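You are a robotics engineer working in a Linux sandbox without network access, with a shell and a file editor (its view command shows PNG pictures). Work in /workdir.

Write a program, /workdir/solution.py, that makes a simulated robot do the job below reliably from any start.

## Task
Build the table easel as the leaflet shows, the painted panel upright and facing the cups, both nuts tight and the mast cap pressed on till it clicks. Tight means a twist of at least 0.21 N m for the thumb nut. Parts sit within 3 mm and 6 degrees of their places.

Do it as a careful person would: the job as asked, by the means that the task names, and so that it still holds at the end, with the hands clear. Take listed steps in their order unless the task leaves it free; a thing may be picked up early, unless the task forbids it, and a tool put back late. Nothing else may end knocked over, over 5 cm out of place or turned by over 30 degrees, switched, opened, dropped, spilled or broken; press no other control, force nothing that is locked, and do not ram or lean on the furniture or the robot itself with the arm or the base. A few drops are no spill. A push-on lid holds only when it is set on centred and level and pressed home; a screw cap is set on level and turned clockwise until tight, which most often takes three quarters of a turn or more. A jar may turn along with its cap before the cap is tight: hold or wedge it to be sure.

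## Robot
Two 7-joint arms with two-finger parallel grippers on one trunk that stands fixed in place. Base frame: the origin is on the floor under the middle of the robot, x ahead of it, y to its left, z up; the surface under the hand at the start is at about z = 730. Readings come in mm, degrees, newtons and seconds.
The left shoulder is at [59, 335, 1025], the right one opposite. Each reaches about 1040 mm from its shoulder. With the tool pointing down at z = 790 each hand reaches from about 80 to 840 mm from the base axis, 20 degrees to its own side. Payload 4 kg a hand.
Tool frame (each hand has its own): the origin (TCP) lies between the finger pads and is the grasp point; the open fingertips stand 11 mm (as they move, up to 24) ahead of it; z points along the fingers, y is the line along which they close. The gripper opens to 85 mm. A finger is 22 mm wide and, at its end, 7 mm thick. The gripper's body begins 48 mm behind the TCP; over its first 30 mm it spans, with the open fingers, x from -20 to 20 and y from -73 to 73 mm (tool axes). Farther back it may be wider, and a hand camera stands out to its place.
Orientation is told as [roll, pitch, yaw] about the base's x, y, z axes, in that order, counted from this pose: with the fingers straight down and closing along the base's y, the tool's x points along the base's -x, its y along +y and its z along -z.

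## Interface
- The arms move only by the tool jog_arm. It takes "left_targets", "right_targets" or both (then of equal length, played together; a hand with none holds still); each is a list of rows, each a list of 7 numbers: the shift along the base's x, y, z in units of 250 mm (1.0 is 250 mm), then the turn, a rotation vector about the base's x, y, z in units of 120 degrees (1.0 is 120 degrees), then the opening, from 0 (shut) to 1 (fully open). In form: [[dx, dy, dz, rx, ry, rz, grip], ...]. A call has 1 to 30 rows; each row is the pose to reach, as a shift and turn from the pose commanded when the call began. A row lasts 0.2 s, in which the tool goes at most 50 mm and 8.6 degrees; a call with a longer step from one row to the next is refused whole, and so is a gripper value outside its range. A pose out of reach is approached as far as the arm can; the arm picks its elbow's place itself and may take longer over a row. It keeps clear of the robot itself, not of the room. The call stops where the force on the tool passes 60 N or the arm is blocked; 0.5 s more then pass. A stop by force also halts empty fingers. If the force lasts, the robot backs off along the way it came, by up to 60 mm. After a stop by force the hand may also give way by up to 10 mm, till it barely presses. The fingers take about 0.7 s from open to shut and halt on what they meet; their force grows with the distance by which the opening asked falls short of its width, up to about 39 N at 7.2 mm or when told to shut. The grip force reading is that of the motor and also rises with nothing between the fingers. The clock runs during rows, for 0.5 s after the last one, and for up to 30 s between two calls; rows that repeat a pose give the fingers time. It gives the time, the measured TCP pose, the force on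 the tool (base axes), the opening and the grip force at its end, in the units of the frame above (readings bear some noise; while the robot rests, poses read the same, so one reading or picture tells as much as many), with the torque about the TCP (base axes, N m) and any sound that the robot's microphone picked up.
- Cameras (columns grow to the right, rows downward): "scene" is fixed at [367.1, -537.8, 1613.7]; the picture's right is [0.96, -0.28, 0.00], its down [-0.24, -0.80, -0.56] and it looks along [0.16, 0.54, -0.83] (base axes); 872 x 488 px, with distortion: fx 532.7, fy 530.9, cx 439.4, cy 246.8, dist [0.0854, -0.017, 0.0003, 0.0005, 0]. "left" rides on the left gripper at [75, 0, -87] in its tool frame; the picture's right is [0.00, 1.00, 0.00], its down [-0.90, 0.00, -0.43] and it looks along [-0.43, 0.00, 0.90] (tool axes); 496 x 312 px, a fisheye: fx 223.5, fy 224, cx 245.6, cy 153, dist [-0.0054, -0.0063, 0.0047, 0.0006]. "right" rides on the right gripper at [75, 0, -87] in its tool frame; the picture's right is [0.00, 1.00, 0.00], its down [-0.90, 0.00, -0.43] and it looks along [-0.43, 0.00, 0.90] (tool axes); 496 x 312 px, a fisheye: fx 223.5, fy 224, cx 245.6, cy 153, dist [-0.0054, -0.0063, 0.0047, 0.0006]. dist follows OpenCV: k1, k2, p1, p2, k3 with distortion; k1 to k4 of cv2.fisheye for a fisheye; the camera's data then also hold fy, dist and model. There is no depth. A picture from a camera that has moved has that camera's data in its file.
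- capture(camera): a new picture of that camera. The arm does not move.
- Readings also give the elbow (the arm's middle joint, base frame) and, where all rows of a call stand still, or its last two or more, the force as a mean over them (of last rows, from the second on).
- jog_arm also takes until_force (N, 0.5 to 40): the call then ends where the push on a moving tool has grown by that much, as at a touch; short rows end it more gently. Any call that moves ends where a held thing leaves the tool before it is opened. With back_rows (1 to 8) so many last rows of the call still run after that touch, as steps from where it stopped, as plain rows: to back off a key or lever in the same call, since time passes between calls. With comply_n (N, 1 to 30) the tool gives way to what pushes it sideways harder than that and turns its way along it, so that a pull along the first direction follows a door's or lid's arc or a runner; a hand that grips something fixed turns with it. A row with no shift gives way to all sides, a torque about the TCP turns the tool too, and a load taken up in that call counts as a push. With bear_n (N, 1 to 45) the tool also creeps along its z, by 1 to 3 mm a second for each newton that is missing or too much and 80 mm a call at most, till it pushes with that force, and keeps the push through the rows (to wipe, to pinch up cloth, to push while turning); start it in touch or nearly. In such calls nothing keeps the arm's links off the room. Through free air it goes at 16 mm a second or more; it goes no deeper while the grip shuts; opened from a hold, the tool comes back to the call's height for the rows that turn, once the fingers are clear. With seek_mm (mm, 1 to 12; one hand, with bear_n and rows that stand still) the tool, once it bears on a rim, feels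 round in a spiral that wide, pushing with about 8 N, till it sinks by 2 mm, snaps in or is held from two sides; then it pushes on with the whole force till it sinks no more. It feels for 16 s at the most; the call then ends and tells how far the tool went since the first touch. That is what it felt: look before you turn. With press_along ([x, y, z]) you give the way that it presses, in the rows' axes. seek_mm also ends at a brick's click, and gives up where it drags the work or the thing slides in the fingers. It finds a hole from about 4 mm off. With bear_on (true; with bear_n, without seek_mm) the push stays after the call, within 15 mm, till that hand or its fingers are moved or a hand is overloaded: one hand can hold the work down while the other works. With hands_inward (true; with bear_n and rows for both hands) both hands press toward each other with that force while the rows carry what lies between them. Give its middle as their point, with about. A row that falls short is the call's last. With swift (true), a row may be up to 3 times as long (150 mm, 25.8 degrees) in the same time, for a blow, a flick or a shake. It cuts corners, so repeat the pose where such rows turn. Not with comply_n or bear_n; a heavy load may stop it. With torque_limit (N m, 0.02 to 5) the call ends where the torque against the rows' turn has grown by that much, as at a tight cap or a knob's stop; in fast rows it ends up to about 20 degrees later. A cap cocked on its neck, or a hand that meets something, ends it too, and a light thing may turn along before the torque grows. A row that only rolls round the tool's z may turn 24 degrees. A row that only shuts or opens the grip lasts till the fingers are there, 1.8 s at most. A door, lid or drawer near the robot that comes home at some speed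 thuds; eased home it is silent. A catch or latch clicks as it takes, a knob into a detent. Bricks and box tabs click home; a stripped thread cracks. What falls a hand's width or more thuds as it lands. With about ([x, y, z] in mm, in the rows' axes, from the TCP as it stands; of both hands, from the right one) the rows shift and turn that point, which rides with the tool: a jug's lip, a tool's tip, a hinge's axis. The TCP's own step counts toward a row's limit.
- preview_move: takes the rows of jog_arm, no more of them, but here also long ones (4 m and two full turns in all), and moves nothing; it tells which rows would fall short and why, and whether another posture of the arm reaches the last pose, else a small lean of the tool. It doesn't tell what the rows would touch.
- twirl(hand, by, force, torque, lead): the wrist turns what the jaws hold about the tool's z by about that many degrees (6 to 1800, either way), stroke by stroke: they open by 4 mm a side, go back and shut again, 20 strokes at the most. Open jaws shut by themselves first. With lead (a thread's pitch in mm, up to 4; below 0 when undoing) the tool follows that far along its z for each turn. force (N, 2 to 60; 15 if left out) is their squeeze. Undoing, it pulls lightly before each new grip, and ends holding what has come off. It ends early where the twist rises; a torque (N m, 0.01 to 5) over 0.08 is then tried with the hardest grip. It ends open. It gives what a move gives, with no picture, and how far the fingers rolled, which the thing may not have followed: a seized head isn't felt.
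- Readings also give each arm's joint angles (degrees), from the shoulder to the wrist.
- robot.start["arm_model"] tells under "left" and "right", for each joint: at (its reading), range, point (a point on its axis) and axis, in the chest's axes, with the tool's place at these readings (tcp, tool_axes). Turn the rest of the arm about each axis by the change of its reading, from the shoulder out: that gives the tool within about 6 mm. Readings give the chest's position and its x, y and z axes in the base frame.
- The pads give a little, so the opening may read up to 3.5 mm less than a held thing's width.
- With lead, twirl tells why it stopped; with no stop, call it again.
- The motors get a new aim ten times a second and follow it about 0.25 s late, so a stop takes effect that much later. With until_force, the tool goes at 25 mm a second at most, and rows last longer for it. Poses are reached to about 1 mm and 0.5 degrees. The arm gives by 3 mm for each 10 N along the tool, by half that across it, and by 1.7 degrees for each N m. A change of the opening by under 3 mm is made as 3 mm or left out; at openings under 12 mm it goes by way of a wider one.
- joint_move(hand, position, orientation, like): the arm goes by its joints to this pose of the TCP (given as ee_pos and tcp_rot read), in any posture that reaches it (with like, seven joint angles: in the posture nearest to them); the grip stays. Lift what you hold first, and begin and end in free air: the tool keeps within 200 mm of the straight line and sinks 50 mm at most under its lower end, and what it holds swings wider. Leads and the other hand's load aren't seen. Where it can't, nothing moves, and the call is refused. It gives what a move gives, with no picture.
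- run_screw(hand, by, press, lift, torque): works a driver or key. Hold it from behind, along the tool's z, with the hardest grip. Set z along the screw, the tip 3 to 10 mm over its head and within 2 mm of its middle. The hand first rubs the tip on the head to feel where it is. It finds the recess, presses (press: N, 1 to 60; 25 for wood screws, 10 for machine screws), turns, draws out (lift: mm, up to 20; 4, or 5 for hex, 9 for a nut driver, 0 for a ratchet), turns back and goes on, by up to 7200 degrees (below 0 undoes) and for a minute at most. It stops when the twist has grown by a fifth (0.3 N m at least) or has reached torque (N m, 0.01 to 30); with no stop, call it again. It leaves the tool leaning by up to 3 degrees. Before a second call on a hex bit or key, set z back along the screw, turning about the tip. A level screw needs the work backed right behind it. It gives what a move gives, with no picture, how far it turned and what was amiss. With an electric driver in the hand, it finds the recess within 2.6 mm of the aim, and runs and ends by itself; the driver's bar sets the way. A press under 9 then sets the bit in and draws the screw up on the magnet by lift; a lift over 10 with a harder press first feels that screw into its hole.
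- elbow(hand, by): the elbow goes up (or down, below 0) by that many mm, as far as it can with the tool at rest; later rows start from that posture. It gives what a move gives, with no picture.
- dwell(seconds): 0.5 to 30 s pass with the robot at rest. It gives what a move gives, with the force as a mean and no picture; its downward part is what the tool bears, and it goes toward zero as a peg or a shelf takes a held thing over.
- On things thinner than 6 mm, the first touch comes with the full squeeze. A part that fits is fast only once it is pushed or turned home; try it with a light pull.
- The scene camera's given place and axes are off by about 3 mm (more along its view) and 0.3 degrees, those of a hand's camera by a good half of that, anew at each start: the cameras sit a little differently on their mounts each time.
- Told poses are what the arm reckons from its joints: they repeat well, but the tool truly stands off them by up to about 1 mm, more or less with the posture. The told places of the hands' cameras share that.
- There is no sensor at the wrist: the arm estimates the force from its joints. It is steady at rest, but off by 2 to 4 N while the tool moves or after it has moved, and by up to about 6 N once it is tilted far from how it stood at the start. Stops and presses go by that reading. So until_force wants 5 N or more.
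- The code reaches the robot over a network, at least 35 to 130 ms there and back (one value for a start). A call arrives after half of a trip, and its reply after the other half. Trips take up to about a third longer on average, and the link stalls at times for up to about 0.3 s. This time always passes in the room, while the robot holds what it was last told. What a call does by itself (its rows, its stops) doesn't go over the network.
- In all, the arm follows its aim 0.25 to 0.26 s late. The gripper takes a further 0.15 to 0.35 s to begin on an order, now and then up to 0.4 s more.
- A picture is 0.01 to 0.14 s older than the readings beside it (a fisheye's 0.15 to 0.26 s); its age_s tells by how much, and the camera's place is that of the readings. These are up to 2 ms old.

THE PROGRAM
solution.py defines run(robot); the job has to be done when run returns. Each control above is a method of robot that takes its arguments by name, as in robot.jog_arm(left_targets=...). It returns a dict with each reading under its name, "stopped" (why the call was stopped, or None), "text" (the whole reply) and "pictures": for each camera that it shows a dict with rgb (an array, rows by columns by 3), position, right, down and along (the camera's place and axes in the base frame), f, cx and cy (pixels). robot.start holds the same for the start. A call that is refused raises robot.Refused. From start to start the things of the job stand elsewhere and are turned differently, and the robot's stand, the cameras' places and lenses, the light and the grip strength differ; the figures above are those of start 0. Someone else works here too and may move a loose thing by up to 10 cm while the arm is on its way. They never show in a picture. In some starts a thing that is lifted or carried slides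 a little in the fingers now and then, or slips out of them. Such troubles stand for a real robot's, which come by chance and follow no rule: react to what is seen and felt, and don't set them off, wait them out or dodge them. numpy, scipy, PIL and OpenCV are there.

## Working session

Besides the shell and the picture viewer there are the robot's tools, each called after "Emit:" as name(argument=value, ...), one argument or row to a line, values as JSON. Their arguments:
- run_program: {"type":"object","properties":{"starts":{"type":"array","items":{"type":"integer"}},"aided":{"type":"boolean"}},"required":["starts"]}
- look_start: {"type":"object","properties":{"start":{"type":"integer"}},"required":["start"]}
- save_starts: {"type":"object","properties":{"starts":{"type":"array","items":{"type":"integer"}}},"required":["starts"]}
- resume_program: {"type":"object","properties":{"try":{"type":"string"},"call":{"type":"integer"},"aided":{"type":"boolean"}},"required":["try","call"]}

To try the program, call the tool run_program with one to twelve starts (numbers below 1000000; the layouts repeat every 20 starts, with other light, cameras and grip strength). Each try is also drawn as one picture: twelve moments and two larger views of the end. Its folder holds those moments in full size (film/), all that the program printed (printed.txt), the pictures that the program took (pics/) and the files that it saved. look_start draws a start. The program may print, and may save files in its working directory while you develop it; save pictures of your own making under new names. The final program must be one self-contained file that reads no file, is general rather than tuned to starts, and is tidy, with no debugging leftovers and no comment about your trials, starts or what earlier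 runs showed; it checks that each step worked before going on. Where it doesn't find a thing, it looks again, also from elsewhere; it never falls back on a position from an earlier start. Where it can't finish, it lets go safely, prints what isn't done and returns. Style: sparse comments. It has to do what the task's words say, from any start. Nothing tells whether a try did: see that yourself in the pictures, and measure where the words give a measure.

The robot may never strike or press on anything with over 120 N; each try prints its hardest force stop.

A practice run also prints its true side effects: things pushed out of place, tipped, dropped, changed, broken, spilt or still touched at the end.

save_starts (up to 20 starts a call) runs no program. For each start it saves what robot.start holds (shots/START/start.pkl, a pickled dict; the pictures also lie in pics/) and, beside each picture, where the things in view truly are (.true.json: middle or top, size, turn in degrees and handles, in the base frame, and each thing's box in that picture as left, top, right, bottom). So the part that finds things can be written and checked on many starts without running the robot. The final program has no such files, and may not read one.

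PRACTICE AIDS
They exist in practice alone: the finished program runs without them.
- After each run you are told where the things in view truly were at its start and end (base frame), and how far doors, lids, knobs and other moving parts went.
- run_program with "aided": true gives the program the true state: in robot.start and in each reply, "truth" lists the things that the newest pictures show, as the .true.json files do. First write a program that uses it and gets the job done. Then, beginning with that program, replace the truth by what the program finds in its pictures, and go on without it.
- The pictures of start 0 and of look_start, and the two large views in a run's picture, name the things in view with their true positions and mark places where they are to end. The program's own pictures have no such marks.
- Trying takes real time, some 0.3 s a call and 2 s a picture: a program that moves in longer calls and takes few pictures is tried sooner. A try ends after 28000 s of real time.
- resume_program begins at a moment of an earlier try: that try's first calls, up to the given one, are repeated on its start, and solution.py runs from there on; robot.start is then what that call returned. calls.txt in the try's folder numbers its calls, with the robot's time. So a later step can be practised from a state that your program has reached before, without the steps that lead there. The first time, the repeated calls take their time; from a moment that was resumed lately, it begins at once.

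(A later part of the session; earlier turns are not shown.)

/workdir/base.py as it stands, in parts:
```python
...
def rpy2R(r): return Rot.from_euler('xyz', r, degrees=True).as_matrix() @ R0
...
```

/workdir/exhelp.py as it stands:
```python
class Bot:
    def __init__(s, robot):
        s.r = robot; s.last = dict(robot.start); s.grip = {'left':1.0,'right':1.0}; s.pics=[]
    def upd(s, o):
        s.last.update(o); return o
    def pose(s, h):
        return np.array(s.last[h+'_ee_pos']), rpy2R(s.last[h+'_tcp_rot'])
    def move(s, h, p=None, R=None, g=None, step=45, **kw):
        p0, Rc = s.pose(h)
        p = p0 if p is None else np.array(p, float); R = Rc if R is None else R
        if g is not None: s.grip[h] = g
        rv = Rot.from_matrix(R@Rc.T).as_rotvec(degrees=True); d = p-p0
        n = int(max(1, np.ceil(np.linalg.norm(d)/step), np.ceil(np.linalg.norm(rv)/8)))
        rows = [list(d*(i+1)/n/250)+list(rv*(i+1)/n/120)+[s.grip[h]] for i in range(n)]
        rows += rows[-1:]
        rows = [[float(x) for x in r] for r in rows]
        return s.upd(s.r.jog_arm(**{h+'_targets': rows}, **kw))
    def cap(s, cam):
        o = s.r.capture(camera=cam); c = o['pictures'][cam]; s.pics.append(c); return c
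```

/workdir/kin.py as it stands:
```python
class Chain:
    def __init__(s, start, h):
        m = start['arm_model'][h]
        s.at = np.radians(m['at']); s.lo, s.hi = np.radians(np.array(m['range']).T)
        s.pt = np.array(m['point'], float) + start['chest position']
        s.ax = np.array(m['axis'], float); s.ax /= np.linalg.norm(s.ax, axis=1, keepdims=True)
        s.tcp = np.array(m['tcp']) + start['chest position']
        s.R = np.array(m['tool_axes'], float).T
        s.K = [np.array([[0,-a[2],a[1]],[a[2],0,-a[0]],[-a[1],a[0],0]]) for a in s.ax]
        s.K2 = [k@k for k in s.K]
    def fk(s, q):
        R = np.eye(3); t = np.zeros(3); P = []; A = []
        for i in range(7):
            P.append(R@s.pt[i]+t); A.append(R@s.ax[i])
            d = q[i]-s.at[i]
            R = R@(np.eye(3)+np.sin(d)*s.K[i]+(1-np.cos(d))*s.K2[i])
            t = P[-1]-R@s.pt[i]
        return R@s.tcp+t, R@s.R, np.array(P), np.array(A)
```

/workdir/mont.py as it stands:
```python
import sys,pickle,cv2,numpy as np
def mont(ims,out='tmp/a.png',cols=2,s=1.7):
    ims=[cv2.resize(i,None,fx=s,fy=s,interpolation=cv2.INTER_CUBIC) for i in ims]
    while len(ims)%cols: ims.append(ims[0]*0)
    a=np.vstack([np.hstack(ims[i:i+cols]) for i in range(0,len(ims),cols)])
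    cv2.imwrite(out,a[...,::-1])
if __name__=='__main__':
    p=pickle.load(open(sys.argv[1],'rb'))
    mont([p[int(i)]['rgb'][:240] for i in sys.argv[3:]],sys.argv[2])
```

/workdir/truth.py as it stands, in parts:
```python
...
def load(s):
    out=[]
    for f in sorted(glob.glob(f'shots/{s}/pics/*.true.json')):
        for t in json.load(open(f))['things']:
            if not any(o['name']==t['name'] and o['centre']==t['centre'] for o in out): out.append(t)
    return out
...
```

View /workdir/runs/005_start1/film.png

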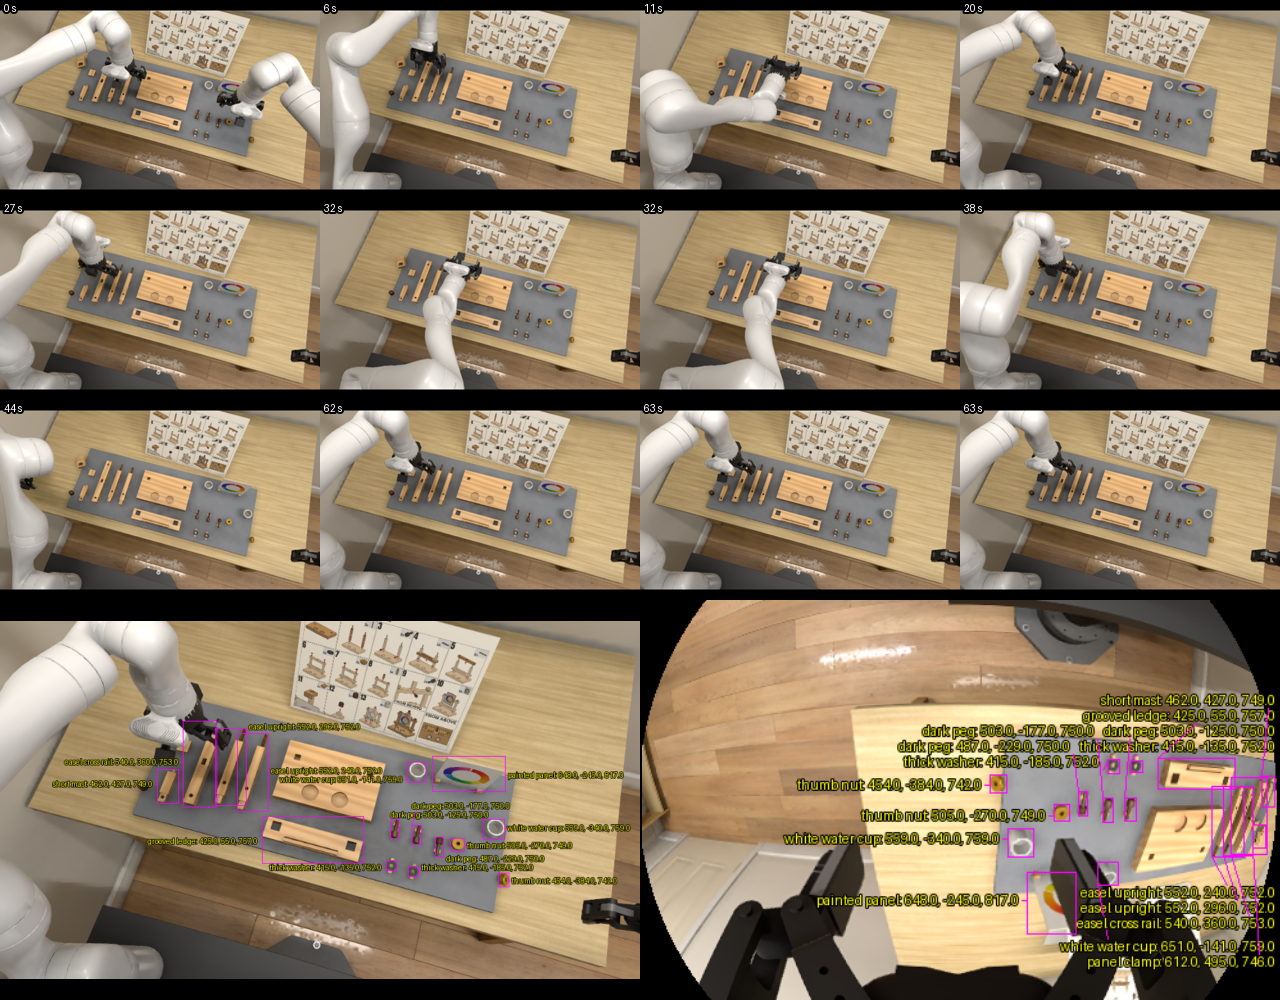

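```bash
cd /workdir; ls -l --time-style=full-iso runs/005_start1 | cut -c40- | grep -E "printed|solution"; cat base.py kin.py > /tmp/k.py; cat >> /tmp/k.py <<'E'
import re,ast
np.set_printoptions(precision=1,suppress=True,linewidth=150)
d=pickle.load(open('shots/1/start.pkl','rb'))
c=Chain(d,'left')
Q=[d['left_joint angles']]
for l in open('runs/005_start1/printed.txt'):
    m=re.findall(r'\[[^\]]*\]',l)
    if l.startswith('[') and len(m)==5: Q.append(ast.literal_eval(m[3]))
Q=np.radians(Q)
def follow(q,p1,R1,n=60,W=np.ones(7)):
    p0,Rs,_,_=c.fk(q); rv=Rot.from_matrix(R1@Rs.T).as_rotvec()
    for i in range(1,n+1):
        pt=p0+(p1-p0)*i/n; Rt=Rot.from_rotvec(rv*i/n).as_matrix()@Rs
        for _ in range(2):
            p,R,P,A=c.fk(q)
            J=np.vstack([np.cross(A,p-P).T/1000,A.T])*W
            e=np.r_[(pt-p)/1000,Rot.from_matrix(R@Rt.T).inv().as_rotvec()]
            q=q+W*(J.T@np.linalg.solve(J@J.T+1e-5*np.eye(6),e))
    return q
for a,b in zip(Q[:-1],Q[1:]):
    p,R,_,_=c.fk(b); q=follow(a,p,R); print(np.degrees(b),np.degrees(q-b),p)
E
python3 /tmp/k.py
```

```text
1-02 02:56:04.514279959 +0000 printed.txt
1-02 02:55:21.473722984 +0000 solution.py
[-20.5  39.  -39.8  89.   27.1  61.9 154. ] [ 0.1 -0.   0.1  0.  -0.1 -0.   0.1] [550.9 300.  899.7]
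[-10.1  59.7 -35.8  51.9  22.3 104.4 162. ] [ 0. -0.  0.  0. -0. -0.  0.] [550.3 299.4 899.2]
[-21.1  35.6 -41.4  84.4  24.2  69.3 156. ] [ 0. -0.  0.  0. -0. -0.  0.] [549.5 299.1 950.6]
[ 25.4  30.2 -10.4 125.5 130.6  44.7  25.8] [-3.7  0.6 -5.  -0.1 -1.1  2.   2.3] [610.4 144.5 949.9]
[ 44.3  39.9 -11.9 102.2 101.5  50.3  46.9] [-0.  0. -0. -0.  0.  0.  0.] [609.2 -35.1 950.2]
[ 45.7  30.  -14.1 126.9 108.1  56.1  28.7] [-0.  0. -0. -0. -0.  0.  0.] [510.3  54.2 950.7]
[ 56.8  51.2  -7.6 132.  118.3  91.5   0.3] [ 0.1 -0.   0.1  0.  -0.  -0.1 -0. ] [510.2  55.  949.9]
[-26.5  32.1 -47.   92.7  25.1  66.2 153.4] [ 11.7  -5.1  19.9   0.4 -11.7  -3.2  10.5] [509.7 300.1 950.3]
[-12.6  26.7 -24.1  93.   11.8  63.1  75.4] [-0.   0.  -0.1 -0.   0.   0.  -0. ] [508.9 298.9 950. ]
[ 1.6 24.6 -2.6 93.7  1.1 61.9 -4.6] [-0.1  0.  -0.2 -0.   0.1  0.  -0.1] [509.4 301.2 949.2]
[  2.1  46.6  -1.8  61.2  -0.1 102.   -3.5] [-0.1  0.  -0.1 -0.   0.1 -0.  -0.1] [509.8 300.  949.7]
[ 75.6  43.3  62.8 127.5   8.4 -25.3 -49.7] [ 1.9  2.5  4.1  0.   7.3 -0.7 -8.8] [610.2 145.  950.7]
[ 97.   62.3  48.4 133.4 -57.4 -49.4 -24.5] [ 12.1  18.3  23.8   0.3  23.8  22.1 -32.2] [509.8  54.4 949.4]
[ 28.2  27.   36.6  94.8 -17.7  64.2  13.4] [ 7.7  3.  12.8  0.3 -6.9  2.4  6.6] [509.6 300.7 949.1]
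[-13.9  37.3  32.3  98.3 -24.4  51.3  56.2] [ 0.6  0.2  1.   0.  -0.8  0.2  0.7] [449.8 599.4 850.4]
[ -1.   44.9  55.9  98.5 -42.2  60.2 -18.3] [-0.3 -0.3 -0.6 -0.   0.4 -0.3 -0.4] [450.3 599.2 849.9]
[  75.    54.1   61.4   70.4  -46.1   80.3 -107.8] [-0.  -0.  -0.1 -0.   0.1 -0.  -0. ] [450.1 -99.6 900. ]
```

```bash
cd /workdir
cat >> exhelp.py <<'E'
    def say(s, tag, h):
        o=s.last; ex=[l for l in o['text'].split('\n') if not l.startswith(('left_','right_','chest','t:','left joints','right joints'))]
        print(tag,'t',o['t'],o[h+'_ee_pos'],o[h+'_tcp_rot'],'F',o[h+'_ft_force'],'M',o[h+'_moment'],'op',o[h+'_opening'],o[h+'_grasp_force'],ex)
    def rel(s,h,d,n=1,rv=(0,0,0),hold=0,**kw):
        rows=[[float(x) for x in list(np.array(d)*(i+1)/n/250)+list(np.array(rv)*(i+1)/n/120)+[s.grip[h]]] for i in range(n)]
        return s.upd(s.r.jog_arm(**{h+'_targets': rows+rows[-1:]*hold}, **kw))
    def jaw(s,h,w):
        s.grip[h]=w/85; return s.rel(h,[0,0,0],1,hold=2)
    def fine(s,h,p,R,n=2,tag=None):
        for i in range(n):
            s.move(h,p,R)
            if tag: s.say(tag,h)
    def truth(s,*names):
        for t in s.last.get('truth',[]):
            if any(n in t['name'] for n in names): print('   ',t['name'],t['centre'],t['yaw'],t['tilt'])
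E
cat base.py exhelp.py > solution.py; cat >> solution.py <<'E'
def run(robot):
    b = Bot(robot); h='left'
    b.move('right', [450,-350,1080])
    for y0,y1 in [(240,-35),(296,145)]:
        R=rpy2R([0,30,0])
        b.move(h,[570,y0,900],R,g=36/85)
        b.fine(h,[570,y0,800],R,3,'pre')
        b.move(h,[570,y0,770.5],R,until_force=8); b.say('down',h)
        b.jaw(h,0); b.say('shut',h); b.cap(h)
        b.move(h,[570,y0,930],R); b.say('up',h); b.cap(h)
        R=rpy2R([0,-60,0])
        b.move(h,[591.5,y1,930],R)
        b.fine(h,[591.5,y1,892],R,4,'over'); b.cap(h)
        for i in range(7):
            b.rel(h,[0,0,-5],2,until_force=12); b.say('in',h)
            if b.last['stopped']: break
        b.cap(h)
        b.rel(h,[0,0,0],10,bear_n=20,seek_mm=4,press_along=[0,0,-1]); b.say('seek',h)
        b.cap(h); b.truth('upright')
        b.jaw(h,40); b.say('open',h)
        b.rel(h,[-60,0,35],3); b.cap(h); b.truth('upright')
        b.move(h,[450,y1+100,1000],rpy2R([0,-20,0]))
    b.cap('scene')
    pickle.dump(b.pics, open('pics.pkl','wb'))
E
cat > show.sh <<'E'
#!/bin/bash
cut -c1-${2:-260} $(ls -d runs/* | tail -1)/printed.txt | tail -${1:-200}
E
chmod +x show.sh
```

```text
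(no output)
```

Emit:
run_program(
  starts=[1],
  aided=true,
)

```text
start 1: the program ran to its end; ended at 93 s after 60 calls; force stops 0; side effects: none; picture: runs/006_start1/film.png
truly, at the start (base frame, mm): easel upright middle [552.0, 240.0, 752.0], turned -90.0 degrees; thick washer middle [415.0, -135.0, 752.0], turned -90.0 degrees; white water cup middle [559.0, -340.0, 759.0], turned 136.0 degrees; easel upright middle [552.0, 296.0, 752.0], turned -90.0 degrees; thick washer middle [415.0, -185.0, 752.0], turned -90.0 degrees; white water cup middle [651.0, -141.0, 759.0], turned 17.0 degrees; dark peg middle [503.0, -125.0, 750.0], turned -90.0 degrees; dark peg middle [503.0, -177.0, 750.0], turned -90.0 degrees; dark peg middle [487.0, -229.0, 750.0], turned -90.0 degrees; grooved ledge middle [425.0, 55.0, 757.0], turned -90.0 degrees; easel cross rail middle [540.0, 360.0, 753.0], turned 0.0 degrees; short mast middle [462.0, 427.0, 749.0], turned -90.0 degrees; painted panel middle [648.0, -245.0, 817.0], turned -90.0 degrees; panel clamp middle [612.0, 495.0, 746.0], turned 111.0 degrees; thumb nut middle [454.0, -384.0, 742.0], turned -116.0 degrees; thumb nut middle [505.0, -270.0, 749.0], turned -13.0 degrees
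truly, at the end (base frame, mm): easel upright middle [610.0, -36.0, 850.0], turned -89.0 degrees; thick washer middle [415.0, -135.0, 752.0], turned -90.0 degrees; white water cup middle [559.0, -340.0, 759.0], turned 136.0 degrees; easel upright middle [609.0, 145.0, 850.0], turned -89.0 degrees; thick washer middle [415.0, -185.0, 752.0], turned -90.0 degrees; white water cup middle [651.0, -141.0, 759.0], turned 17.0 degrees; dark peg middle [503.0, -125.0, 750.0], turned -89.0 degrees; dark peg middle [503.0, -177.0, 750.0], turned -89.0 degrees; dark peg middle [487.0, -229.0, 750.0], turned -91.0 degrees; grooved ledge middle [425.0, 55.0, 757.0], turned -90.0 degrees; easel cross rail middle [540.0, 360.0, 753.0], turned 0.0 degrees; short mast middle [462.0, 427.0, 749.0], turned -90.0 degrees; painted panel middle [647.0, -245.0, 817.0], turned -90.0 degrees; panel clamp middle [612.0, 496.0, 746.0], turned 111.0 degrees; thumb nut middle [454.0, -384.0, 742.0], turned -114.0 degrees; thumb nut middle [505.0, -270.0, 749.0], turned -13.0 degrees
ght [552.0, 296.0, 752.0] -90.0 90
pre t 53.7 [570.1, 294.5, 800.0] [0.3, 30.2, -0.1] F [-2.4, -1.7, 1.2] M [0.06, -0.38, -0.12] op 35.9 0.1 []
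pre t 54.8 [570.3, 296.5, 800.3] [-0.3, 30.0, 0.1] F [-1.0, -1.6, 0.6] M [0.1, -0.19, -0.06] op 35.9 0.1 []
pre t 55.8 [570.6, 295.4, 800.3] [-0.1, 29.7, -0.2] F [-0.5, 0.4, 1.4] M [-0.23, -0.16, 0.03] op 35.9 0.0 []
down t 57.8 [569.5, 296.8, 770.4] [0.4, 29.9, 0.1] F [-1.3, -1.1, 1.5] M [0.02, -0.44, -0.08] op 35.9 0.1 []
shut t 59.4 [569.5, 296.8, 770.5] [0.4, 29.9, 0.1] F [-1.0, -0.7, 2.0] M [0.0, -0.4, -0.06] op 19.9 27.7 []
up t 61.1 [570.2, 295.3, 930.0] [-0.2, 30.1, -0.2] F [-2.8, -0.4, 1.3] M [-0.27, -0.57, -0.06] op 19.9 27.6 []
over t 66.5 [590.8, 145.5, 891.9] [-0.7, -60.1, 0.7] F [2.7, -0.8, -1.8] M [-0.01, 0.04, -0.13] op 19.9 27.6 []
over t 67.5 [591.6, 145.9, 892.0] [0.2, -59.9, -0.1] F [2.7, -2.1, -2.6] M [0.08, -0.11, 0.03] op 19.9 27.9 []
over t 68.5 [591.9, 144.7, 891.8] [0.3, -59.9, -0.1] F [2.8, -0.6, -2.2] M [0.03, -0.03, -0.13] op 19.9 27.8 []
over t 69.6 [591.1, 144.4, 891.8] [0.6, -60.4, -0.9] F [3.0, -2.6, -2.5] M [0.18, -0.03, 0.09] op 19.9 27.9 []
in t 70.7 [591.6, 144.5, 887.4] [0.5, -60.4, -0.9] F [1.3, -0.8, -1.3] M [0.14, -0.09, -0.14] op 19.9 28.0 []
in t 71.7 [591.5, 144.3, 887.3] [0.4, -60.6, -0.7] F [0.2, 0.2, 6.8] M [0.24, -0.04, -0.15] op 19.9 28.4 []
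in t 72.7 [592.4, 144.4, 886.9] [-0.2, -61.4, 0.0] F [1.1, 0.1, 13.4] M [0.23, -0.1, -0.16] op 19.9 28.0 []
in t 73.8 [594.0, 144.2, 886.3] [-0.4, -62.1, 0.2] F [0.4, -1.2, 18.3] M [0.32, -0.4, 0.11] op 19.9 27.4 []
in t 74.8 [594.9, 144.1, 883.0] [-0.5, -62.4, 0.4] F [0.9, 0.3, 19.8] M [0.26, -0.55, -0.06] op 19.9 27.6 []
in t 75.8 [593.8, 144.0, 875.9] [-0.6, -62.0, 0.3] F [1.6, -2.7, 16.2] M [0.35, -0.31, 0.07] op 19.9 27.9 []
in t 76.8 [594.9, 144.1, 873.8] [-0.5, -62.4, 0.3] F [2.9, -2.4, 20.9] M [0.32, -0.24, 0.2] op 19.9 27.8 []
seek t 86.2 [594.7, 148.4, 855.4] [-4.6, -57.3, 4.1] F [1.8, -1.6, -0.4] M [0.17, -0.09, -0.04] op 19.9 27.6 ['the left tool went since the first touch: [-0.3, 4.3, -18.4]', 'stopped in row 10 (left hand): it sank and bears again, or is held from two sides; the commanded pose is now the measured one']
    easel upright [610.0, -36.0, 850.0] -89.0 0
    easel upright [612.0, 148.0, 851.0] -89.0 3
open t 87.9 [594.7, 148.4, 855.5] [-4.6, -57.3, 4.1] F [1.6, -0.5, -1.3] M [0.12, -0.04, -0.1] op 40.2 0.1 []
    easel upright [610.0, -36.0, 850.0] -89.0 0
    easel upright [609.0, 145.0, 850.0] -89.0 0
```

```bash
cd /workdir; head -26 runs/006_start1/printed.txt | cut -c1-330; python3 mont.py runs/006_start1/pics.pkl tmp/a.png 0 2 3 4 5 8 9 11; ls -l --time-style=full-iso runs/006_start1 | cut -c40- | grep -E "printed|solution"
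```

```text
pre t 4.7 [570.0, 239.9, 799.3] [0.0, 30.1, 0.0] F [-2.5, -2.2, 1.3] M [0.07, -0.31, -0.13] op 35.9 0.0 []
pre t 5.7 [570.8, 240.3, 800.8] [0.0, 30.0, 0.0] F [-3.0, -0.6, 1.0] M [-0.13, -0.36, 0.0] op 35.9 0.1 []
pre t 6.7 [569.7, 240.0, 799.7] [0.0, 30.0, 0.0] F [-3.5, -0.4, 0.4] M [-0.12, -0.37, 0.0] op 35.9 0.1 []
down t 8.7 [569.7, 240.0, 770.8] [0.0, 30.0, 0.0] F [-2.6, -2.4, 1.7] M [0.11, -0.59, -0.18] op 35.9 0.0 []
shut t 10.3 [569.7, 240.1, 771.0] [0.0, 30.0, 0.0] F [-2.7, -2.2, 1.7] M [0.09, -0.61, -0.17] op 19.9 27.9 []
up t 12.0 [570.1, 239.8, 930.6] [0.0, 30.0, 0.0] F [-3.0, -0.7, 1.5] M [0.06, -0.65, 0.07] op 19.9 27.5 []
over t 16.8 [591.5, -34.0, 891.6] [0.0, -59.5, 0.1] F [4.2, -0.3, -2.0] M [-0.03, 0.1, -0.03] op 19.9 27.5 []
over t 17.9 [591.4, -35.0, 892.8] [-0.7, -60.2, 0.7] F [4.3, -1.9, -3.2] M [0.08, 0.03, 0.11] op 19.9 27.8 []
over t 18.9 [591.5, -35.0, 891.3] [0.3, -60.0, -0.2] F [4.3, -1.6, -0.9] M [0.03, 0.31, 0.05] op 19.9 27.8 []
over t 19.9 [591.5, -35.1, 892.3] [0.2, -60.0, -0.1] F [3.7, -2.0, -1.0] M [0.05, 0.24, 0.09] op 19.9 28.0 []
in t 21.1 [592.1, -35.6, 887.2] [0.2, -60.0, -0.1] F [3.6, -1.4, -1.9] M [-0.06, 0.12, 0.09] op 19.9 28.0 []
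in t 22.1 [591.7, -35.6, 886.3] [0.2, -60.0, -0.1] F [2.1, -0.7, 2.8] M [0.03, 0.22, 0.1] op 19.9 27.7 []
in t 23.1 [591.6, -35.5, 877.7] [0.4, -60.1, -0.3] F [3.9, -1.8, -2.6] M [0.05, 0.03, 0.17] op 19.9 28.4 []
in t 24.1 [591.8, -35.4, 872.6] [0.2, -60.0, -0.1] F [2.2, -3.3, -2.3] M [0.19, 0.0, 0.38] op 19.9 27.7 []
in t 25.1 [592.0, -35.3, 867.9] [0.2, -60.0, -0.1] F [2.7, -1.1, -1.2] M [0.08, 0.06, 0.14] op 19.9 27.6 []
in t 26.2 [591.6, -35.3, 867.8] [0.2, -60.2, 0.0] F [0.4, 0.2, 6.0] M [0.18, 0.11, 0.15] op 19.9 27.6 []
in t 27.2 [592.0, -35.3, 867.6] [0.0, -60.7, 0.2] F [-1.1, 1.0, 12.5] M [0.21, 0.03, 0.17] op 19.9 27.5 []
seek t 44.1 [591.1, -35.8, 865.2] [-0.1, -61.4, 0.6] F [7.4, -1.7, 5.8] M [0.26, -0.25, 0.15] op 19.9 27.6 ['the left tool went since the first touch: [-0.7, -0.6, -2.1]']
    easel upright [610.0, -36.0, 850.0] -89.0 0
    easel upright [552.0, 296.0, 752.0] -90.0 90
open t 46.3 [591.0, -35.9, 865.2] [0.0, -61.5, 0.5] F [3.7, -2.6, -1.4] M [0.21, 0.07, 0.14] op 40.2 0.2 []
    easel upright [610.0, -36.0, 850.0] -89.0 0
    easel upright [552.0, 296.0, 752.0] -90.0 90
pre t 53.7 [570.1, 294.5, 800.0] [0.3, 30.2, -0.1] F [-2.4, -1.7, 1.2] M [0.06, -0.38, -0.12] op 35.9 0.1 []
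pre t 54.8 [570.3, 296.5, 800.3] [-0.3, 30.0, 0.1] F [-1.0, -1.6, 0.6] M [0.1, -0.19, -0.06] op 35.9 0.1 []
pre t 55.8 [570.6, 295.4, 800.3] [-0.1, 29.7, -0.2] F [-0.5, 0.4, 1.4] M [-0.23, -0.16, 0.03] op 35.9 0.0 []
1-02 03:01:17.742293170 +0000 printed.txt
1-02 02:57:42.000655766 +0000 solution.py
```

View /workdir/tmp/a.png

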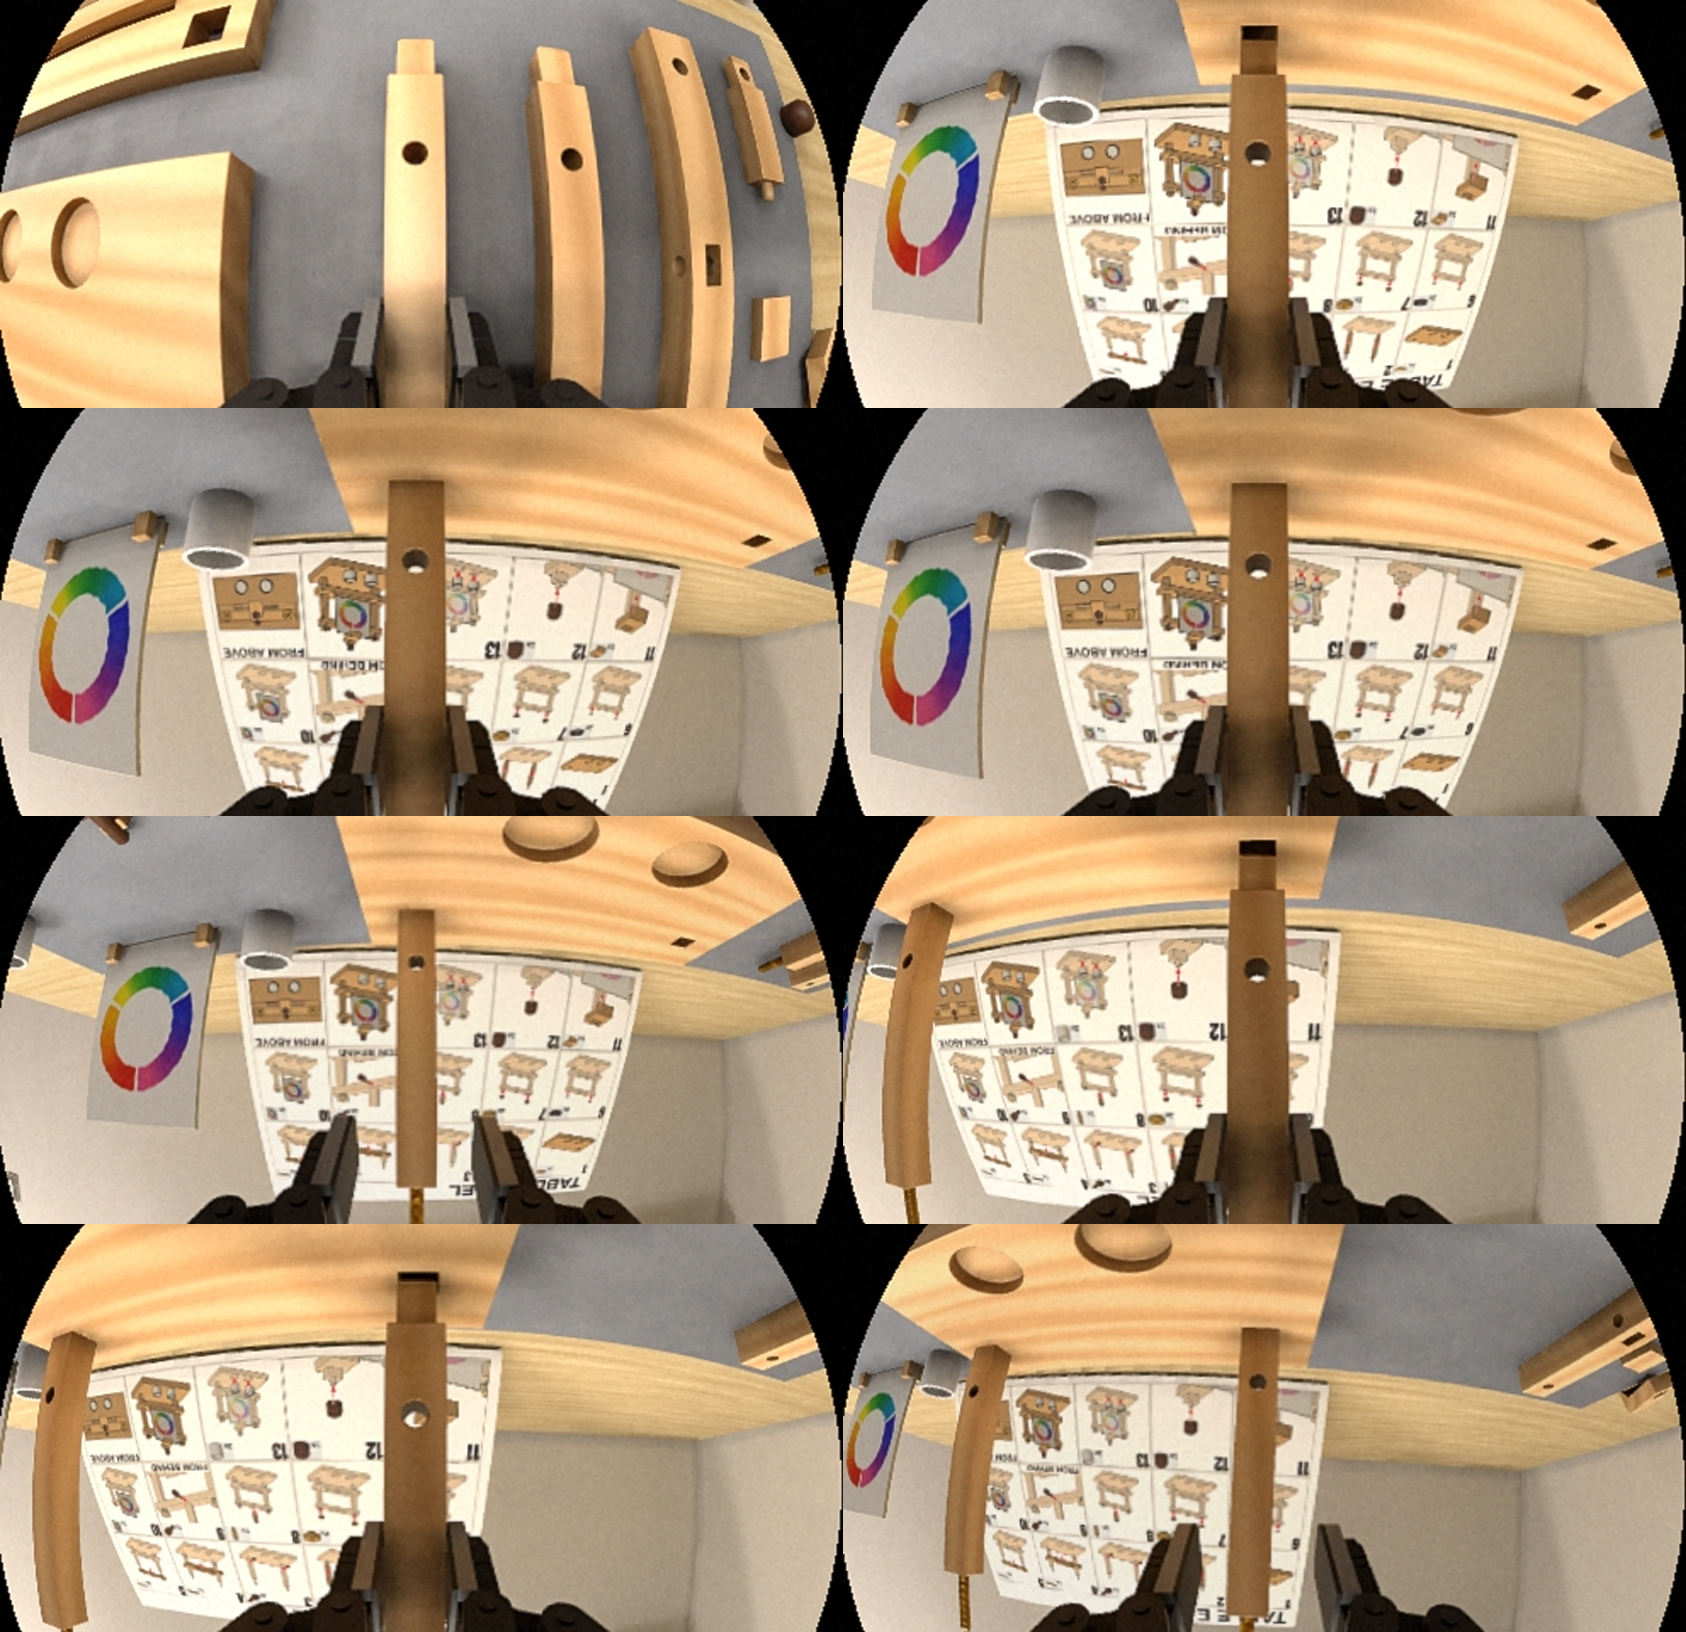

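```bash
cd /workdir
cat base.py exhelp.py > solution.py; cat >> solution.py <<'E'
def run(robot):
    import time
    t0=time.time(); print('wall',t0)
    b = Bot(robot); h='left'
    pc,Rc=b.pose(h)
    def go(p,R,tag,hold=0,step=45):
        nonlocal pc,Rc
        d=np.array(p)-pc; rv=Rot.from_matrix(R@Rc.T).as_rotvec(degrees=True)
        n=int(max(1,np.ceil(np.linalg.norm(d)/step),np.ceil(np.linalg.norm(rv)/8)))
        b.rel(h,d,n,rv,hold); pc,Rc=np.array(p,float),R
        pm,Rm=b.pose(h); print(tag,b.last['t'],np.round(pm-pc,1),np.round(Rot.from_matrix(Rm@Rc.T).as_rotvec(degrees=True),1),b.last['left_ft_force'])
    P=np.array([550,200,950.])
    for R in (rpy2R([0,0,0]),rpy2R([0,-60,0])):
        go(P+[0,0,50],R,'far'); go(P+[0,0,50],R,'hold',4)
        go(P,R,'down'); go(P,R,'hold')
        for i in range(4): go(P+[0.3*(i+1),0,0],R,'x.3')
        go(P+[0,30,0],R,'y30'); go(P,R,'back slow',step=5)
        go(P+[0,0,5],R,'z5'); go(P,R,'back',step=1)
    print('wall',time.time(),time.time()-t0)
E
```

```text
(no output)
```

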